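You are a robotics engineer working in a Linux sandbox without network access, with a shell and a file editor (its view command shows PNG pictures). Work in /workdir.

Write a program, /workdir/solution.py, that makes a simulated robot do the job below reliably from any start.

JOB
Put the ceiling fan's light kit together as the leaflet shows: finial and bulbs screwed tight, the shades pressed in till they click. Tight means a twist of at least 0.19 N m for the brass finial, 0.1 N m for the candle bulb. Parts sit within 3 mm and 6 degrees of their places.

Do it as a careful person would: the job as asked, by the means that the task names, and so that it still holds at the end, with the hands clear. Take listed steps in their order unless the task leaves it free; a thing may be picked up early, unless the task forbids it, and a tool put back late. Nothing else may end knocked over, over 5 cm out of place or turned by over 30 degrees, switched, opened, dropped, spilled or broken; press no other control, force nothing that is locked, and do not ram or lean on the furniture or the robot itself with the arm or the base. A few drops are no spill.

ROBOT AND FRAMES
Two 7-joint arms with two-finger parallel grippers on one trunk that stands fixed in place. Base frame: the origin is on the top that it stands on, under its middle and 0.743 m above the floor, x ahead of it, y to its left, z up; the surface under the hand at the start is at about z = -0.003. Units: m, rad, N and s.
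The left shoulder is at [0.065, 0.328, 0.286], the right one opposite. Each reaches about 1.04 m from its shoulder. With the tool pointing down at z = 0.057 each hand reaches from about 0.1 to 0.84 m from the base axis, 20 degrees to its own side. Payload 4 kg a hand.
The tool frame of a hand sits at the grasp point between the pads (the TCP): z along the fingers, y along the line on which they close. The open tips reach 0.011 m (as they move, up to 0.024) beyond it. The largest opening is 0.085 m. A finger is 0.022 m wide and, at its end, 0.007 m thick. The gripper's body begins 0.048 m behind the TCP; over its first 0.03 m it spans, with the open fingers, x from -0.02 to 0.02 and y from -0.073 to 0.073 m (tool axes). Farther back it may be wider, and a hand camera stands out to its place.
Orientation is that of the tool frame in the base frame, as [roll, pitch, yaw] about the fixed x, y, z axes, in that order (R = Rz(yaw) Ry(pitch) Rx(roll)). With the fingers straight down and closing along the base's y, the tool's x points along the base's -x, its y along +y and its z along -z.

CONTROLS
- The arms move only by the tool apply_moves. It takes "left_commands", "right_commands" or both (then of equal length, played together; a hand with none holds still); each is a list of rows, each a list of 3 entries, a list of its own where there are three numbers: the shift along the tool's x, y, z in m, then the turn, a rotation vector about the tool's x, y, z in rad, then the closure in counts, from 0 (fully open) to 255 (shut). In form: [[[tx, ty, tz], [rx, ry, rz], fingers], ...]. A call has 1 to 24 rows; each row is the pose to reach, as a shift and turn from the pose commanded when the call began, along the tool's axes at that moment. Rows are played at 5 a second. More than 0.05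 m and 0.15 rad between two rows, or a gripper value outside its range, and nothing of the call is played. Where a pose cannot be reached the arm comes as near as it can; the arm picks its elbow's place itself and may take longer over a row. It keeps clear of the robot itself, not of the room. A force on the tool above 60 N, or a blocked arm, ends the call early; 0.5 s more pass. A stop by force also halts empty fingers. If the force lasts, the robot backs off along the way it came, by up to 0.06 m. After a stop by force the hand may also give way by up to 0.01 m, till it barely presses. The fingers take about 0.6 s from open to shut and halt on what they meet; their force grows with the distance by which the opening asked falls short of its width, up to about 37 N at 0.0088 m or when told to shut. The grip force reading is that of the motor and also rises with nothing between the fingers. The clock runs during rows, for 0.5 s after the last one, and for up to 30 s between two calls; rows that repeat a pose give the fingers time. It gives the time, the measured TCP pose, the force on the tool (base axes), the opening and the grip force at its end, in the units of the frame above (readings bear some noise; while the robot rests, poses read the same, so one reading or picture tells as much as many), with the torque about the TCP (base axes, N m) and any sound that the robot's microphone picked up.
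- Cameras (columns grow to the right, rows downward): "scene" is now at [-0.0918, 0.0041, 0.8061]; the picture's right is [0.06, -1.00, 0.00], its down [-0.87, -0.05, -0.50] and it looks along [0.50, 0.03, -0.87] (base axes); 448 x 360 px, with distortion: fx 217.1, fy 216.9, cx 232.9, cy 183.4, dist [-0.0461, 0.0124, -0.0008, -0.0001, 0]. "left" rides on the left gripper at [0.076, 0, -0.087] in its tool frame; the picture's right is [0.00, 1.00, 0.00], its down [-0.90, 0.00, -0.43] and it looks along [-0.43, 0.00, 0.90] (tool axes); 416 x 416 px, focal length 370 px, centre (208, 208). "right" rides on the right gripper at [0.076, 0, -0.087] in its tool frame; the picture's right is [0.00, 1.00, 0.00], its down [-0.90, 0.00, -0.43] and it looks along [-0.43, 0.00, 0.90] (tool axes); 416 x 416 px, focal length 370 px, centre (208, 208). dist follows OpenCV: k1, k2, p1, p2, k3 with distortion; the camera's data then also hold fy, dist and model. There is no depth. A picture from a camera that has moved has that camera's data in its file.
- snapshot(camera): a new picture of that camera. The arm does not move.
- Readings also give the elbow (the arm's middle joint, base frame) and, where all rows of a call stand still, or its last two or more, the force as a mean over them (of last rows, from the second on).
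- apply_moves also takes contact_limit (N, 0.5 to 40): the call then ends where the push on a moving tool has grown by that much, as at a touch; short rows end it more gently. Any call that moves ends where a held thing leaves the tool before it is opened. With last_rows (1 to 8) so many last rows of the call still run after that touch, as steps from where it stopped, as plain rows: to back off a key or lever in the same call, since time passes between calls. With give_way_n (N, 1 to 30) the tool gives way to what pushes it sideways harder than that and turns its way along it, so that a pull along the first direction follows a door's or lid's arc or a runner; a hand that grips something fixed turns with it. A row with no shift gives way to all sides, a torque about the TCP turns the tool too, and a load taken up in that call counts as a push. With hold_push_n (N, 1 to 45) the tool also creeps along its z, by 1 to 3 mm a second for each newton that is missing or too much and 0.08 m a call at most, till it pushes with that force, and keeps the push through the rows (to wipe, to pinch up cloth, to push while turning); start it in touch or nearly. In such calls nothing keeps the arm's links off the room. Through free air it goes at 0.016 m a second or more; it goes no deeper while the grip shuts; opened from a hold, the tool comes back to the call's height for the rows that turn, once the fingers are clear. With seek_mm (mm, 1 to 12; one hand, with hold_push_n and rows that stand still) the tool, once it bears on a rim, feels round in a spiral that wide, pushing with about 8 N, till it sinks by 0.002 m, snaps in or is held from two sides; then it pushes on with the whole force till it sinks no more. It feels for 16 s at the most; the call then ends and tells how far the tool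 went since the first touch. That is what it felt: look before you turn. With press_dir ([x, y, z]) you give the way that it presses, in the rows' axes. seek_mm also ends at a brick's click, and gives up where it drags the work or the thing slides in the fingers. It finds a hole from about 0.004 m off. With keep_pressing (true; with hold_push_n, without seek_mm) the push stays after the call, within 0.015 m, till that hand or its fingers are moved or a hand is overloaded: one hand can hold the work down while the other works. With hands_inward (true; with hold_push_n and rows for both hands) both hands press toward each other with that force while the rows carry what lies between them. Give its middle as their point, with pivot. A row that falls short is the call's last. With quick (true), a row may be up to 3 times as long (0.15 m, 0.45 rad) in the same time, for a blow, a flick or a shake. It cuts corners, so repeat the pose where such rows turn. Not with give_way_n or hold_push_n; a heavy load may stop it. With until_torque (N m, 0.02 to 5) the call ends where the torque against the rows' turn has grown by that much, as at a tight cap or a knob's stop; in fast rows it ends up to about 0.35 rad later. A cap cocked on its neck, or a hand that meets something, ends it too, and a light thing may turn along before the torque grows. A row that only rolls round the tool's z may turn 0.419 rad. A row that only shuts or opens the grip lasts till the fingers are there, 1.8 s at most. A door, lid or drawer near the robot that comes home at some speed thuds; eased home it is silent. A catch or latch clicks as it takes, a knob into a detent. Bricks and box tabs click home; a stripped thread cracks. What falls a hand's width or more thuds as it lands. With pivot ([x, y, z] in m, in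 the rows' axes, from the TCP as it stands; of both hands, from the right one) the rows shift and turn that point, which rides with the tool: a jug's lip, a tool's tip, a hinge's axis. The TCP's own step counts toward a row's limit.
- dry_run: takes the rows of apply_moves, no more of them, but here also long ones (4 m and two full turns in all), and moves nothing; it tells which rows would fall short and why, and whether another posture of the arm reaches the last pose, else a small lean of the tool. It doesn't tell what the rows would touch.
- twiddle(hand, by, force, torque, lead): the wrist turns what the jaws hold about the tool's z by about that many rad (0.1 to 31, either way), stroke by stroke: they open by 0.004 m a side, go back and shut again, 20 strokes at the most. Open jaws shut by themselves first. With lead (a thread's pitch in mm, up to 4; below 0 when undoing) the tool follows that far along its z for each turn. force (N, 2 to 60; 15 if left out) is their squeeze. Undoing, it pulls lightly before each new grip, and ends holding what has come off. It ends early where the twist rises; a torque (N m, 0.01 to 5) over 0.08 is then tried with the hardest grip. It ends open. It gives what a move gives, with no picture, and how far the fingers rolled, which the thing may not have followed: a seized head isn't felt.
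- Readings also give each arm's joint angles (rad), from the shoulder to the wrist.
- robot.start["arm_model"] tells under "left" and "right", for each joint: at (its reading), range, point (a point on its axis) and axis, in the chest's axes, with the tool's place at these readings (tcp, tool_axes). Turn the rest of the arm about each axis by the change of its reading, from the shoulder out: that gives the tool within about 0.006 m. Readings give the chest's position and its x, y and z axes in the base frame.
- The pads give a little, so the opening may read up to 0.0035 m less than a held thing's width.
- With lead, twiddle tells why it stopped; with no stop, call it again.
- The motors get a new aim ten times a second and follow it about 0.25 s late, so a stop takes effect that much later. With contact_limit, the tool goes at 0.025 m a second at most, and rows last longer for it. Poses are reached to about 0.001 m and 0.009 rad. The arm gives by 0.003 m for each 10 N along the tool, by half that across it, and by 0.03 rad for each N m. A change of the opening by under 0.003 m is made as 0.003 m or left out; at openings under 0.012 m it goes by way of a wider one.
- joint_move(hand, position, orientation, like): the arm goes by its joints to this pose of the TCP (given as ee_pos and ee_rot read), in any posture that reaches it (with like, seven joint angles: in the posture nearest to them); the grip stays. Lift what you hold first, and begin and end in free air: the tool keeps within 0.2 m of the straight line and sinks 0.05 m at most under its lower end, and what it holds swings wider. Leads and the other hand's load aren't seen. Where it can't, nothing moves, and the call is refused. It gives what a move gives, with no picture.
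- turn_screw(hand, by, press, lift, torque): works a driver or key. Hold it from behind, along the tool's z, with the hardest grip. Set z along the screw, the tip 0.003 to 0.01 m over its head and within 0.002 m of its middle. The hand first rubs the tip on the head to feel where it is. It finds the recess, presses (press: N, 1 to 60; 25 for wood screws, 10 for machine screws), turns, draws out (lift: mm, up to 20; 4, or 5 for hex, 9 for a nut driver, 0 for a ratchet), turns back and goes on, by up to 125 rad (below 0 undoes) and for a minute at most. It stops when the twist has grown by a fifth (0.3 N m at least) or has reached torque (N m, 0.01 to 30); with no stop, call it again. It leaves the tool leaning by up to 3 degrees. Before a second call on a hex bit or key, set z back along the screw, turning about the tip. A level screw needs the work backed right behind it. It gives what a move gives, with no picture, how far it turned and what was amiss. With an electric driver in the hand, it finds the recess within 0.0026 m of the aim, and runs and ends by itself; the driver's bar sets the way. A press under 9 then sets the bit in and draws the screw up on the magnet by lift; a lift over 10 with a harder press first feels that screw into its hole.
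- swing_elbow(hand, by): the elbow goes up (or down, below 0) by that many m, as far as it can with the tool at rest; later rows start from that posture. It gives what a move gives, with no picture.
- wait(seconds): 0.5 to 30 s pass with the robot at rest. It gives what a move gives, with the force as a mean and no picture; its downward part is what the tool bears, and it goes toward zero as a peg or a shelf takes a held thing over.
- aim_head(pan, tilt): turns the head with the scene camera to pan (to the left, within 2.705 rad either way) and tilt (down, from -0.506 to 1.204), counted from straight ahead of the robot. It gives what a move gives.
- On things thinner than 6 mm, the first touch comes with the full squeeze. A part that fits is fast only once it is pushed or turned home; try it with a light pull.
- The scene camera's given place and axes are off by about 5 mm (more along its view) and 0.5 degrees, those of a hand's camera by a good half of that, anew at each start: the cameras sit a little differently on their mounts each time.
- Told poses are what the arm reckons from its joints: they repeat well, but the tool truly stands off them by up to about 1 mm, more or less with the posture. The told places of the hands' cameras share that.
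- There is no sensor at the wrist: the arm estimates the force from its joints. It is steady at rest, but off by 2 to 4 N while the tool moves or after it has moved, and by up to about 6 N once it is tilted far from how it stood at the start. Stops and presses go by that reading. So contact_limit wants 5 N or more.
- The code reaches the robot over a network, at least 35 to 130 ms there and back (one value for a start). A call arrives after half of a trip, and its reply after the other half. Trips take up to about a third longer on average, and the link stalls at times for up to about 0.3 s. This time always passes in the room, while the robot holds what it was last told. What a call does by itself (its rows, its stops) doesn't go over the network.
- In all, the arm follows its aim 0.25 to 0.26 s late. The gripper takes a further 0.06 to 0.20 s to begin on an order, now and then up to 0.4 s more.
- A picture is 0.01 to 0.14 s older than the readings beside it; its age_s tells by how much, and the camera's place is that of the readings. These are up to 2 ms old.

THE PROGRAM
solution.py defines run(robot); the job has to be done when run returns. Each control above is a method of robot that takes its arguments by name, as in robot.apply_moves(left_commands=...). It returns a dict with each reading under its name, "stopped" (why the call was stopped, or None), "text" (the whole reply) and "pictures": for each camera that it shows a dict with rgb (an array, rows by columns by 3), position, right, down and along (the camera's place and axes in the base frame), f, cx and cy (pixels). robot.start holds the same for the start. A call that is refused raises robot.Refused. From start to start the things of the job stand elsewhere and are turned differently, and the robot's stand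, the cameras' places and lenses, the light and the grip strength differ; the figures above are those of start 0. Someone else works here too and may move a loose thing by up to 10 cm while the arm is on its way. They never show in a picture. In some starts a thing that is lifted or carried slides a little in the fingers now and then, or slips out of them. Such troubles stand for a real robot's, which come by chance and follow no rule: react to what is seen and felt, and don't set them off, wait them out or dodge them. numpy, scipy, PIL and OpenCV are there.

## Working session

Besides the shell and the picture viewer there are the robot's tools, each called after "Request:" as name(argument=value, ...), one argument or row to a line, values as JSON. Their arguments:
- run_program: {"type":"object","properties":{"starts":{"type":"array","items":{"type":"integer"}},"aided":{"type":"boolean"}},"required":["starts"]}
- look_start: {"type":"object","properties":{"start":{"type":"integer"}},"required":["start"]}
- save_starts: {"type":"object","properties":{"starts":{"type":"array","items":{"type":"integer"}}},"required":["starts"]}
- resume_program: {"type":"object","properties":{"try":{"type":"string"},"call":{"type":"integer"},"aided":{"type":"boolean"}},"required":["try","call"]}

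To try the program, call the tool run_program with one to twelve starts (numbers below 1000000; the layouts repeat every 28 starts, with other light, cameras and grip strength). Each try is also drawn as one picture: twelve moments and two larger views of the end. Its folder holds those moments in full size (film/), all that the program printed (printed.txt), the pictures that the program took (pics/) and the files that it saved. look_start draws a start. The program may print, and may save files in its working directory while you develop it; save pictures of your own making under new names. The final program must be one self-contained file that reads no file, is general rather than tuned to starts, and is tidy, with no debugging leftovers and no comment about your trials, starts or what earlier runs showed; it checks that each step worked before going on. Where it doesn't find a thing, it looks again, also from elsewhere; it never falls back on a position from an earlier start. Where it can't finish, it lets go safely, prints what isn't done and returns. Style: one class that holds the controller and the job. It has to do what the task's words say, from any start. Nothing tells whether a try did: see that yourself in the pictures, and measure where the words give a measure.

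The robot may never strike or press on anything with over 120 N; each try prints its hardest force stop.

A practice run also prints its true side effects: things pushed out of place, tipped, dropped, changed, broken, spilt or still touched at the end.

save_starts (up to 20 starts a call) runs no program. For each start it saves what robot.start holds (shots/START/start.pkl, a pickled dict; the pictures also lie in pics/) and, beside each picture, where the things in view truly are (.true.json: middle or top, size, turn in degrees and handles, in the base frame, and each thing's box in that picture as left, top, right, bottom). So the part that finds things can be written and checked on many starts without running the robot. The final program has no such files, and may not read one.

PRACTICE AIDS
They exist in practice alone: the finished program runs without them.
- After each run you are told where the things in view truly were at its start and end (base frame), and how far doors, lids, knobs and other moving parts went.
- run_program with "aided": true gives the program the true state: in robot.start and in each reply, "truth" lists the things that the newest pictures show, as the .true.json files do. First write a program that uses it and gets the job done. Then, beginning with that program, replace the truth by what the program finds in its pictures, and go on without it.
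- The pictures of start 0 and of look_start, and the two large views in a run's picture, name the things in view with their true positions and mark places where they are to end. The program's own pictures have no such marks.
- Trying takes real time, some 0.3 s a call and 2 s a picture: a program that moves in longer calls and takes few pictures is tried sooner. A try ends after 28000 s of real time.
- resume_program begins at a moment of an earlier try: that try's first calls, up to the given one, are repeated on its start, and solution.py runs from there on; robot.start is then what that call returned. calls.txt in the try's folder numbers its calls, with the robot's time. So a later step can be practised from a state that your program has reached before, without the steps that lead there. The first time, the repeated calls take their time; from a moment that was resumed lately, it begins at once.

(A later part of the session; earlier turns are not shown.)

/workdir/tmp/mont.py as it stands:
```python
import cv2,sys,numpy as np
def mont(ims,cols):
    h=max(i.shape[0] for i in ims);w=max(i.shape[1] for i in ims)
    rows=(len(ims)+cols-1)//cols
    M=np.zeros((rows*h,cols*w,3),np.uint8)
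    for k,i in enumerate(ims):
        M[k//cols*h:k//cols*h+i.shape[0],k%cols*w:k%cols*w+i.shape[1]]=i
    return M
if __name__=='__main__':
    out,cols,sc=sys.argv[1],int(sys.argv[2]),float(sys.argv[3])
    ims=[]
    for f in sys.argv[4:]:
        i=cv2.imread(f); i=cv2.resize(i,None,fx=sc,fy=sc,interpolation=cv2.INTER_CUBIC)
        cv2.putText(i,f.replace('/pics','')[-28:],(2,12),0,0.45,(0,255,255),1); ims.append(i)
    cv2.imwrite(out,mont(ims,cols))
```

View /workdir/tmp/m.png

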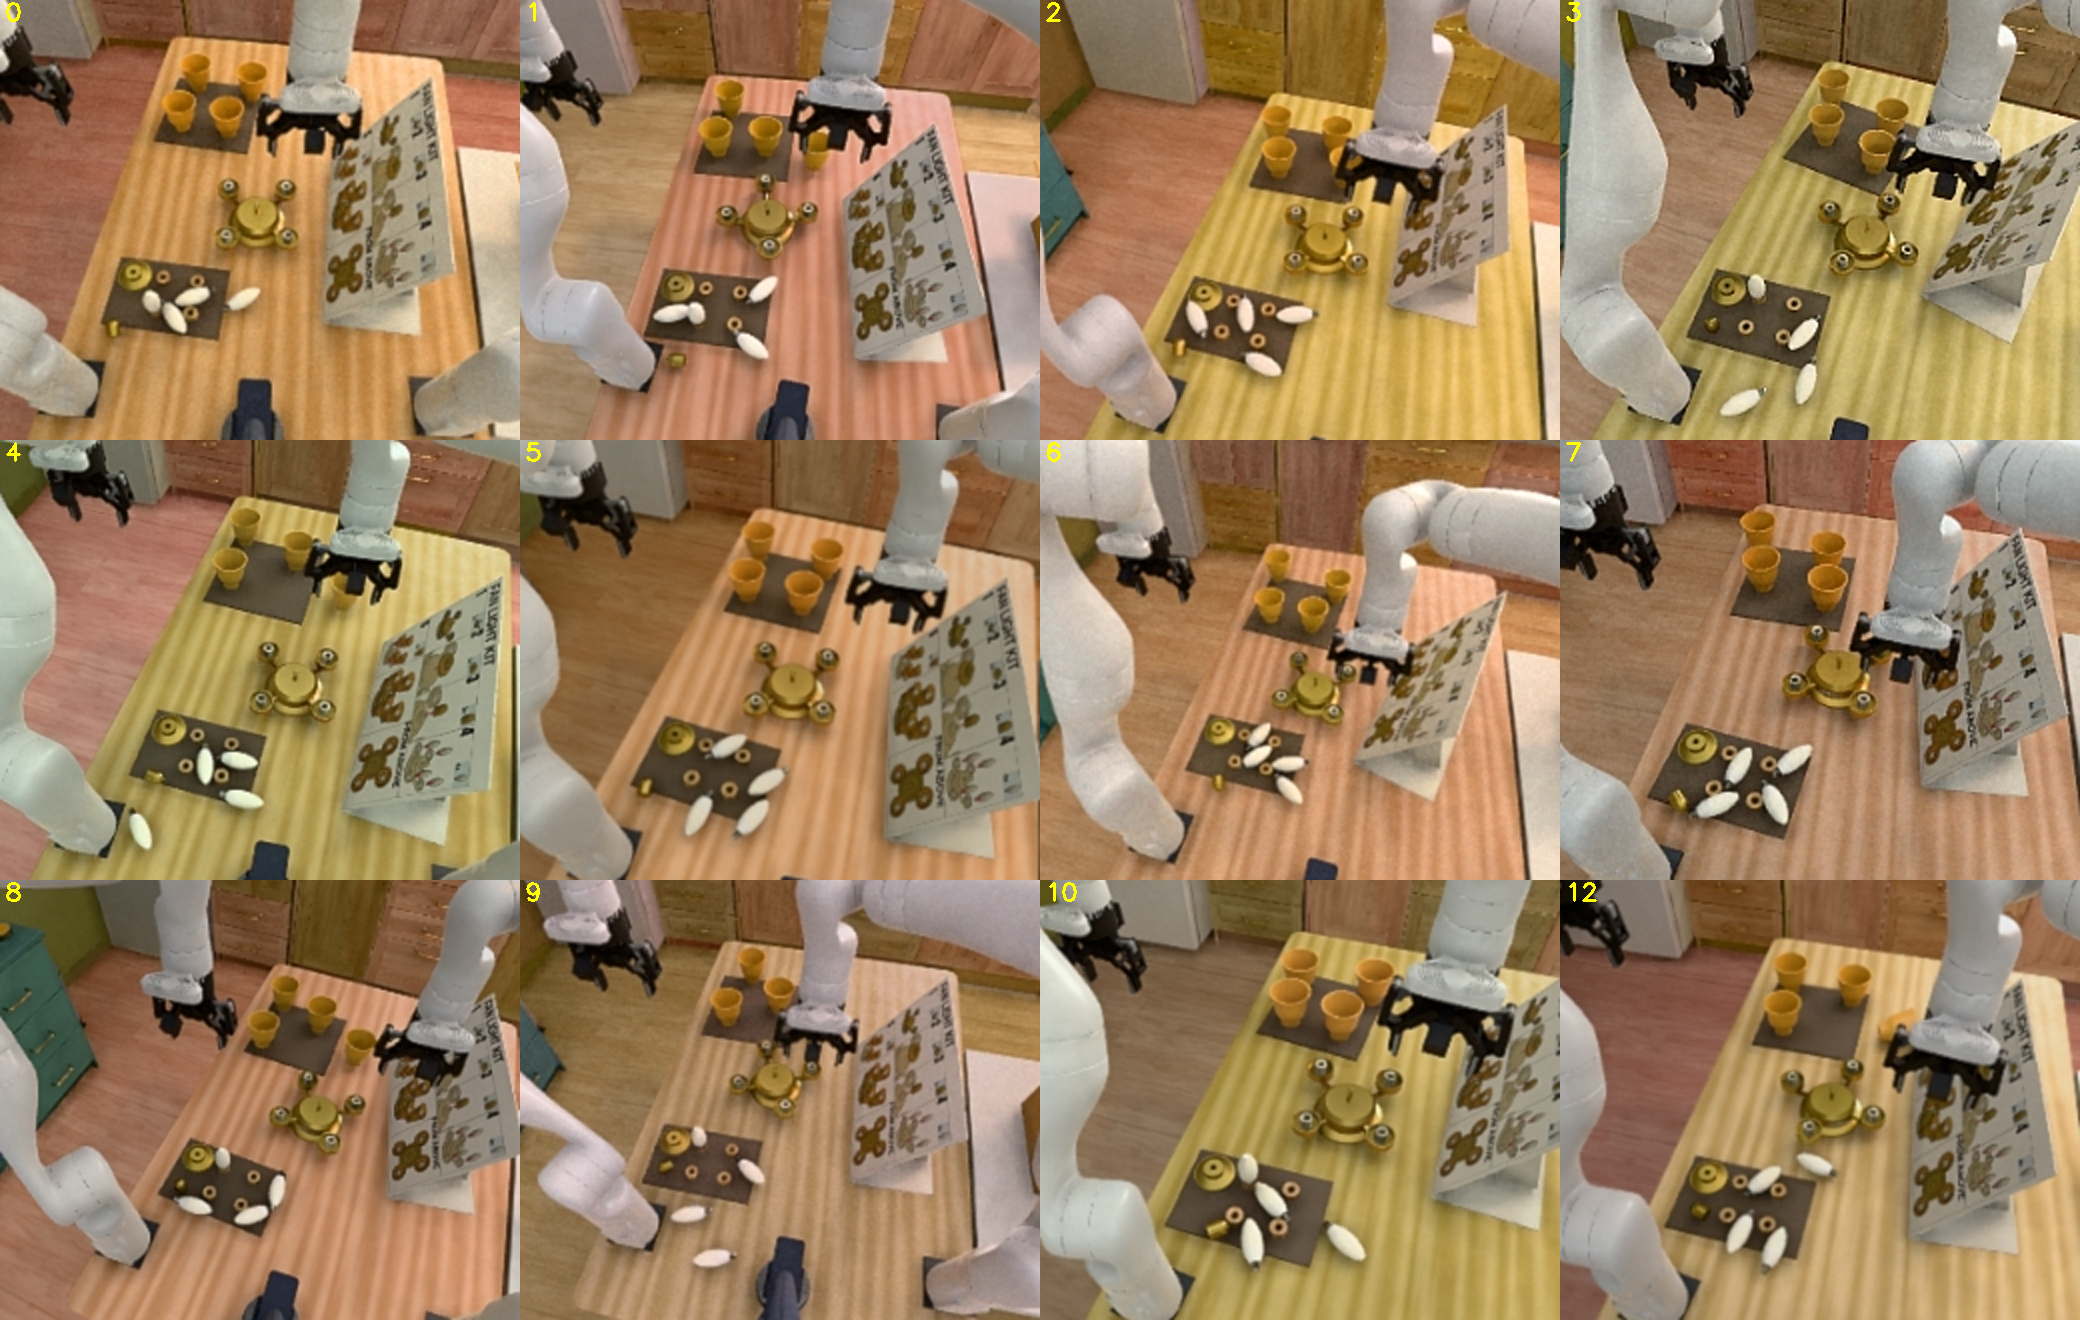

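```bash
cd /workdir; cat > solution.py <<'E'
import numpy as np, cv2, time
from scipy.spatial.transform import Rotation as Rot
CAM=np.array([0.076,0,-0.087])
def cam_pose(target, eye, up):
    a=np.array(target,float)-eye; a/=np.linalg.norm(a)
    d=-np.array(up,float); d-=a*(d@a); d/=np.linalg.norm(d)
    r=np.cross(d,a)
    C=np.column_stack([r,d,a])
    Ct=np.column_stack([[0,1,0],[-0.9026,0,-0.4305],[-0.4305,0,0.9026]])
    R=C@Ct.T
    return np.array(eye)-R@CAM,R
def run(robot):
    T={}
    for t in robot.start['truth']: T.setdefault(t['name'],[]).append(t)
    print(robot.start['truth'][0]); print([k for k in robot.start])
    print(dir(robot))
    def look(hand,target,eye,up,name):
        p,R=cam_pose(target,np.array(eye,float),up)
        t0=time.time()
        try:
            r=robot.joint_move(hand=hand,position=p.tolist(),orientation=Rot.from_matrix(R).as_euler('xyz').tolist())
            print(name,p,r['text'][:900]); 
        except robot.Refused as e:
            print(name,'refused',e); return
        r=robot.snapshot(camera=hand); print(list(r), r['text'][:300], time.time()-t0)
    r=robot.apply_moves(right_commands=[[[0,0,-0.04],[0,0,0],0],[[0,-0.04,-0.08],[0,0,0],0],[[0,-0.08,-0.11],[0,0,0],0],[[0,-0.12,-0.14],[0,0,0],0],[[0,-0.16,-0.16],[0,0,0],0],[[0,-0.2,-0.16],[0,0,0],0],[[0,-0.24,-0.16],[0,0,0],0],[[0,-0.28,-0.16],[0,0,0],0]])
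    print(r['text']); print(list(r), list(r['pictures']))
    L=np.array(T['fan light leaflet'][0]['centre'])
    look('left',L+[0,0.03,0],L+[0,0.40,0.22],[0,0,1],'leaf')
    for dx in (-0.11,0.11):
        for dz,dy in ((0.07,0.0),(-0.04,0.06)):
            c=L+[dx,dy,dz]
            look('left',c,c+[0,0.22,0.17],[0,0,1],'leaf')
    F=np.array(T['fan light fitter'][0]['centre'])
    look('left',F,F+[0,0.001,0.28],[-1,0,0],'fit')
    look('left',F,F+[0,0.22,0.17],[0,0,1],'fit')
    B=np.array(T['bulb board'][0]['centre'])
    look('left',B,B+[0,0.001,0.3],[-1,0,0],'board')
    C=np.array(T['brass centre cover'][0]['centre'])
    look('left',C,C+[0.0,0.14,0.14],[0,0,1],'cover')
    S=np.array(T['amber tulip shade'][1]['centre'])
    look('left',S,S+[0.0,0.001,0.26],[-1,0,0],'shade')
    look('left',S,S+[0.0,0.2,0.12],[0,0,1],'shade')
E
```

```text
(no output)
```

Request:
run_program(
  starts=[0],
  aided=true,
)

```text
start 0: the program crashed; ended at 0 s after 1 calls; force stops 0; side effects: none; picture: runs/003_start0/film.png
truly, at the start (base frame, m): fan light fitter middle [0.435, 0.011, 0.037], turned 92.0 degrees; brass centre cover middle [0.293, 0.255, 0.013], turned 175.0 degrees; brass finial middle [0.177, 0.276, 0.013], turned -175.0 degrees; candle bulb middle [0.205, 0.163, 0.017], turned 116.0 degrees; candle bulb middle [0.247, 0.034, 0.012], turned -147.0 degrees; candle bulb middle [0.22, 0.2, 0.044], turned 175.0 degrees; candle bulb middle [0.248, 0.125, 0.017], turned -142.0 degrees; amber tulip shade middle [0.866, 0.186, 0.042], turned 103.0 degrees; amber tulip shade middle [0.721, 0.211, 0.042], turned 172.0 degrees; amber tulip shade middle [0.838, 0.039, 0.042], turned 129.0 degrees; amber tulip shade middle [0.705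, 0.094, 0.042], turned 172.0 degrees; fan light leaflet middle [0.412, -0.238, 0.13], turned 175.0 degrees; bulb board middle [0.252, 0.183, 0.008], turned 175.0 degrees
truly, at the end (base frame, m): fan light fitter middle [0.435, 0.011, 0.037], turned 92.0 degrees; brass centre cover middle [0.293, 0.255, 0.013], turned 175.0 degrees; brass finial middle [0.177, 0.276, 0.013], turned -175.0 degrees; candle bulb middle [0.205, 0.163, 0.017], turned 116.0 degrees; candle bulb middle [0.247, 0.034, 0.012], turned -147.0 degrees; candle bulb middle [0.22, 0.2, 0.044], turned 175.0 degrees; candle bulb middle [0.248, 0.125, 0.017], turned -142.0 degrees; amber tulip shade middle [0.866, 0.186, 0.042], turned 103.0 degrees; amber tulip shade middle [0.721, 0.211, 0.042], turned 172.0 degrees; amber tulip shade middle [0.838, 0.039, 0.042], turned 129.0 degrees; amber tulip shade middle [0.705, 0.094, 0.042], turned 172.0 degrees; fan light leaflet middle [0.412, -0.238, 0.13], turned 175.0 degrees; bulb board middle [0.252, 0.183, 0.008], turned 175.0 degrees
{'name': 'fan light fitter', 'centre': [0.435, 0.011, 0.037], 'size': [0.174, 0.174, 0.079], 'yaw': 92.0, 'tilt': 0, 'foot_top_z': [-0.003, 0.076]}
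['stopped', 'text', 't', 'left_ee_pos', 'left_ee_rot', 'left_ft_force', 'left_moment', 'left_gripper_width', 'left_grasp_force', 'left_joint angles', 'left_elbow', 'right_ee_pos', 'right_ee_rot', 'right_ft_force', 'right_moment', 'right_gripper_width', 'right_grasp_force', 'right_joint angles', 'right_elbow', 'chest position', 'chest axes', 'head pan, tilt', 'truth', 'pictures', 'arm_model']
['Refused', '__class__', '__copy__', '__deepcopy__', '__delattr__', '__dict__', '__dir__', '__doc__', '__eq__', '__firstlineno__', '__format__', '__ge__', '__getattr__', '__getattribute__', '__getstate__', '__gt__', '__hash__', '__init__', '__init_subclass__', '__le__', '__lt__', '__module__', '__ne__', '__new__', '__reduce__', '__reduce_ex__', '__repr__', '__setattr__', '__sizeof__', '__static_attributes__', '__str__', '__subclasshook__', '__weakref__', '_answer', '_n', 'start']
Traceback (most recent call last):
  File "solution.py", line 26, in run
    r=robot.apply_moves(right_commands=[[[0,0,-0.04],[0,0,0],0],[[0,-0.04,-0.08],[0,0,0],0],[[0,-0.08,-0.11],[0,0,0],0],[[0,-0.12,-0.14],[0,0,0],0],[[0,-0.16,-0.16],[0,0,0],0],[[0,-0.2,-0.16],[0,0,0],0],[[0,-0.24,-0.16],[0,0,0],0],[[0,-0.28,-0.16],[0,0,0],0]])
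Refused: row 2 steps farther than a row can; nothing moved
```

```bash
cd /workdir; python3 - <<'E'
s=open('solution.py').read()
import re
a=s.index("    r=robot.apply_moves("); b=s.index("\n",a)
s=s[:a]+"    r=robot.apply_moves(right_commands=[[[0,0,-0.04*k],[0,0,0],0] for k in range(1,5)]+[[[0,-0.045*k,-0.16],[0,0,0],0] for k in range(1,10)])"+s[b:]
open('solution.py','w').write(s)
E
```

```text
(no output)
```

Request:
run_program(
  starts=[0],
  aided=true,
)

```text
start 0: the program ran to its end; ended at 39 s after 21 calls; force stops 0; side effects: none; picture: runs/004_start0/film.png
truly, at the start (base frame, m): fan light fitter middle [0.435, 0.011, 0.037], turned 92.0 degrees; brass centre cover middle [0.293, 0.255, 0.013], turned 175.0 degrees; brass finial middle [0.177, 0.276, 0.013], turned -175.0 degrees; candle bulb middle [0.205, 0.163, 0.017], turned 116.0 degrees; candle bulb middle [0.247, 0.034, 0.012], turned -147.0 degrees; candle bulb middle [0.22, 0.2, 0.044], turned 175.0 degrees; candle bulb middle [0.248, 0.125, 0.017], turned -142.0 degrees; amber tulip shade middle [0.866, 0.186, 0.042], turned 103.0 degrees; amber tulip shade middle [0.721, 0.211, 0.042], turned 172.0 degrees; amber tulip shade middle [0.838, 0.039, 0.042], turned 129.0 degrees; amber tulip shade middle [0.705, 0.094, 0.042], turned 172.0 degrees; fan light leaflet middle [0.412, -0.238, 0.13], turned 175.0 degrees; bulb board middle [0.252, 0.183, 0.008], turned 175.0 degrees
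truly, at the end (base frame, m): fan light fitter middle [0.435, 0.011, 0.037], turned 92.0 degrees; brass centre cover middle [0.293, 0.255, 0.013], turned 175.0 degrees; brass finial middle [0.177, 0.276, 0.013], turned -175.0 degrees; candle bulb middle [0.205, 0.163, 0.017], turned 116.0 degrees; candle bulb middle [0.247, 0.034, 0.012], turned -147.0 degrees; candle bulb middle [0.22, 0.2, 0.044], turned 175.0 degrees; candle bulb middle [0.248, 0.125, 0.017], turned -142.0 degrees; amber tulip shade middle [0.866, 0.186, 0.042], turned 103.0 degrees; amber tulip shade middle [0.721, 0.211, 0.042], turned 172.0 degrees; amber tulip shade middle [0.838, 0.039, 0.042], turned 129.0 degrees; amber tulip shade middle [0.705, 0.094, 0.042], turned 172.0 degrees; bulb board middle [0.252, 0.183, 0.008], turned 175.0 degrees; keep carton short first flap middle [0.397, -0.547, 0.153], turned to 182.5 degrees (shut 0.0, open 190.0); keep carton long front flap middle [0.223, -0.738, 0.203], turned to 132.6 degrees (shut 0.0, open 190.0)
truly, parts that move: keep carton short first flap turns from 0 (shut) to 190 (open) degrees: 182.5 at the start, 182.5 to 182.5 on the way, 182.5 at the end; keep carton long front flap turns from 0 (shut) to 190 (open) degrees: 132.6 at the start, 132.6 to 132.6 on the way, 132.6 at the end
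.42, 0.0, -0.11]
left_gripper_width: 0.0852
left_grasp_force: 0.1
left_joint angles: [-0.955, 1.389, -0.932, 1.958, -0.454, 0.702, 2.363]
left_elbow: [0.2922, 0.672, 0.3669]
right_ee_pos: [0.3723, -0.4636, 0.4716]
right_ee_rot: [3.141, 0.0, -3.141]
right_ft_force: [-0.5, 0.7, -1.1]
right_moment: [-0.18, -0.13, 0.18]
right_gripper_width: 0.0852
right_grasp_force: 0.1
right_joint angles: [-1.337, 0.538, -1.799, 1.22, 0.576, 1.988, 2.901]
right_elbow: [0.096, -0.5378, 0.6501]
chest position: [0.0001, 0.0, 0.2858]
chest axes: [[1.0, 0.0, 0.0], [0.0, 1.0, 0.0], [0.0, 0.0, 1.0]]
head pan, tilt: [0.059, 1.051]
['stopped', 'text', 'taken', 'truth', 'pictures'] taken 3.2984862327575684
board [0.2831441  0.18362919 0.19675642] t: 35.5
left_ee_pos: [0.2831, 0.1834, 0.1967]
left_ee_rot: [-3.14, -0.44, 3.14]
left_ft_force: [1.1, -0.7, 0.8]
left_moment: [0.08, 0.15, -0.16]
left_gripper_width: 0.0852
left_grasp_force: 0.1
left_joint angles: [-0.347, 0.606, -1.094, 1.901, 0.243, 1.293, 2.279]
left_elbow: [0.2779, 0.4181, 0.6349]
right_ee_pos: [0.3723, -0.4636, 0.4716]
right_ee_rot: [3.141, 0.0, -3.141]
right_ft_force: [-0.5, 0.7, -1.0]
right_moment: [-0.17, -0.13, 0.19]
right_gripper_width: 0.0852
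right_grasp_force: 0.1
right_joint angles: [-1.337, 0.538, -1.799, 1.22, 0.578, 1.988, 2.901]
right_elbow: [0.096, -0.5378, 0.6501]
chest position: [0.0001, 0.0, 0.2858]
chest axes: [[1.0, 0.0, 0.0], [0.0, 1.0, 0.0], [0.0, 0.0, 1.0]]
head pan, tilt: [0.059, 1.051]
['stopped', 'text', 'taken', 'truth', 'pictures'] taken 2.614793300628662
cover [0.293      0.33836068 0.05231627] t: 39.1
left_ee_pos: [0.2931, 0.338, 0.0521]
left_ee_rot: [3.136, -1.228, -1.562]
left_ft_force: [0.8, -1.1, -2.2]
left_moment: [-0.31, -0.12, -0.06]
left_gripper_width: 0.0852
left_grasp_force: 0.1
left_joint angles: [-1.435, 1.335, -0.733, 2.004, -0.031, 0.97, 2.381]
left_elbow: [0.1091, 0.7351, 0.3891]
right_ee_pos: [0.3723, -0.4636, 0.4716]
right_ee_rot: [3.141, 0.0, -3.141]
right_ft_force: [-0.6, 0.7, -1.0]
right_moment: [-0.2, -0.14, 0.19]
right_gripper_width: 0.0852
right_grasp_force: 0.0
right_joint angles: [-1.337, 0.538, -1.799, 1.22, 0.578, 1.988, 2.901]
right_elbow: [0.096, -0.5378, 0.6501]
chest position: [0.0001, 0.0, 0.2858]
chest axes: [[1.0, 0.0, 0.0], [0.0, 1.0, 0.0], [0.0, 0.0, 1.0]]
head pan, tilt: [0.059, 1.051]
['stopped', 'text', 'taken', 'truth', 'pictures'] taken 2.571016788482666
shade refused it found no way there; nothing moved
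shade refused it found no way there; nothing moved
```

```bash
cd /workdir; P=runs/004_start0/pics; python3 tmp/mont.py tmp/a.png 1 3 $P/004_left.png; python3 tmp/mont.py tmp/b.png 2 2.3 $P/007_left.png $P/009_left.png $P/011_left.png $P/014_left.png;  python3 tmp/mont.py tmp/c.png 2 2.3 $P/017_left.png $P/019_left.png $P/022_left.png $P/024_left.png
```

```text
(no output)
```

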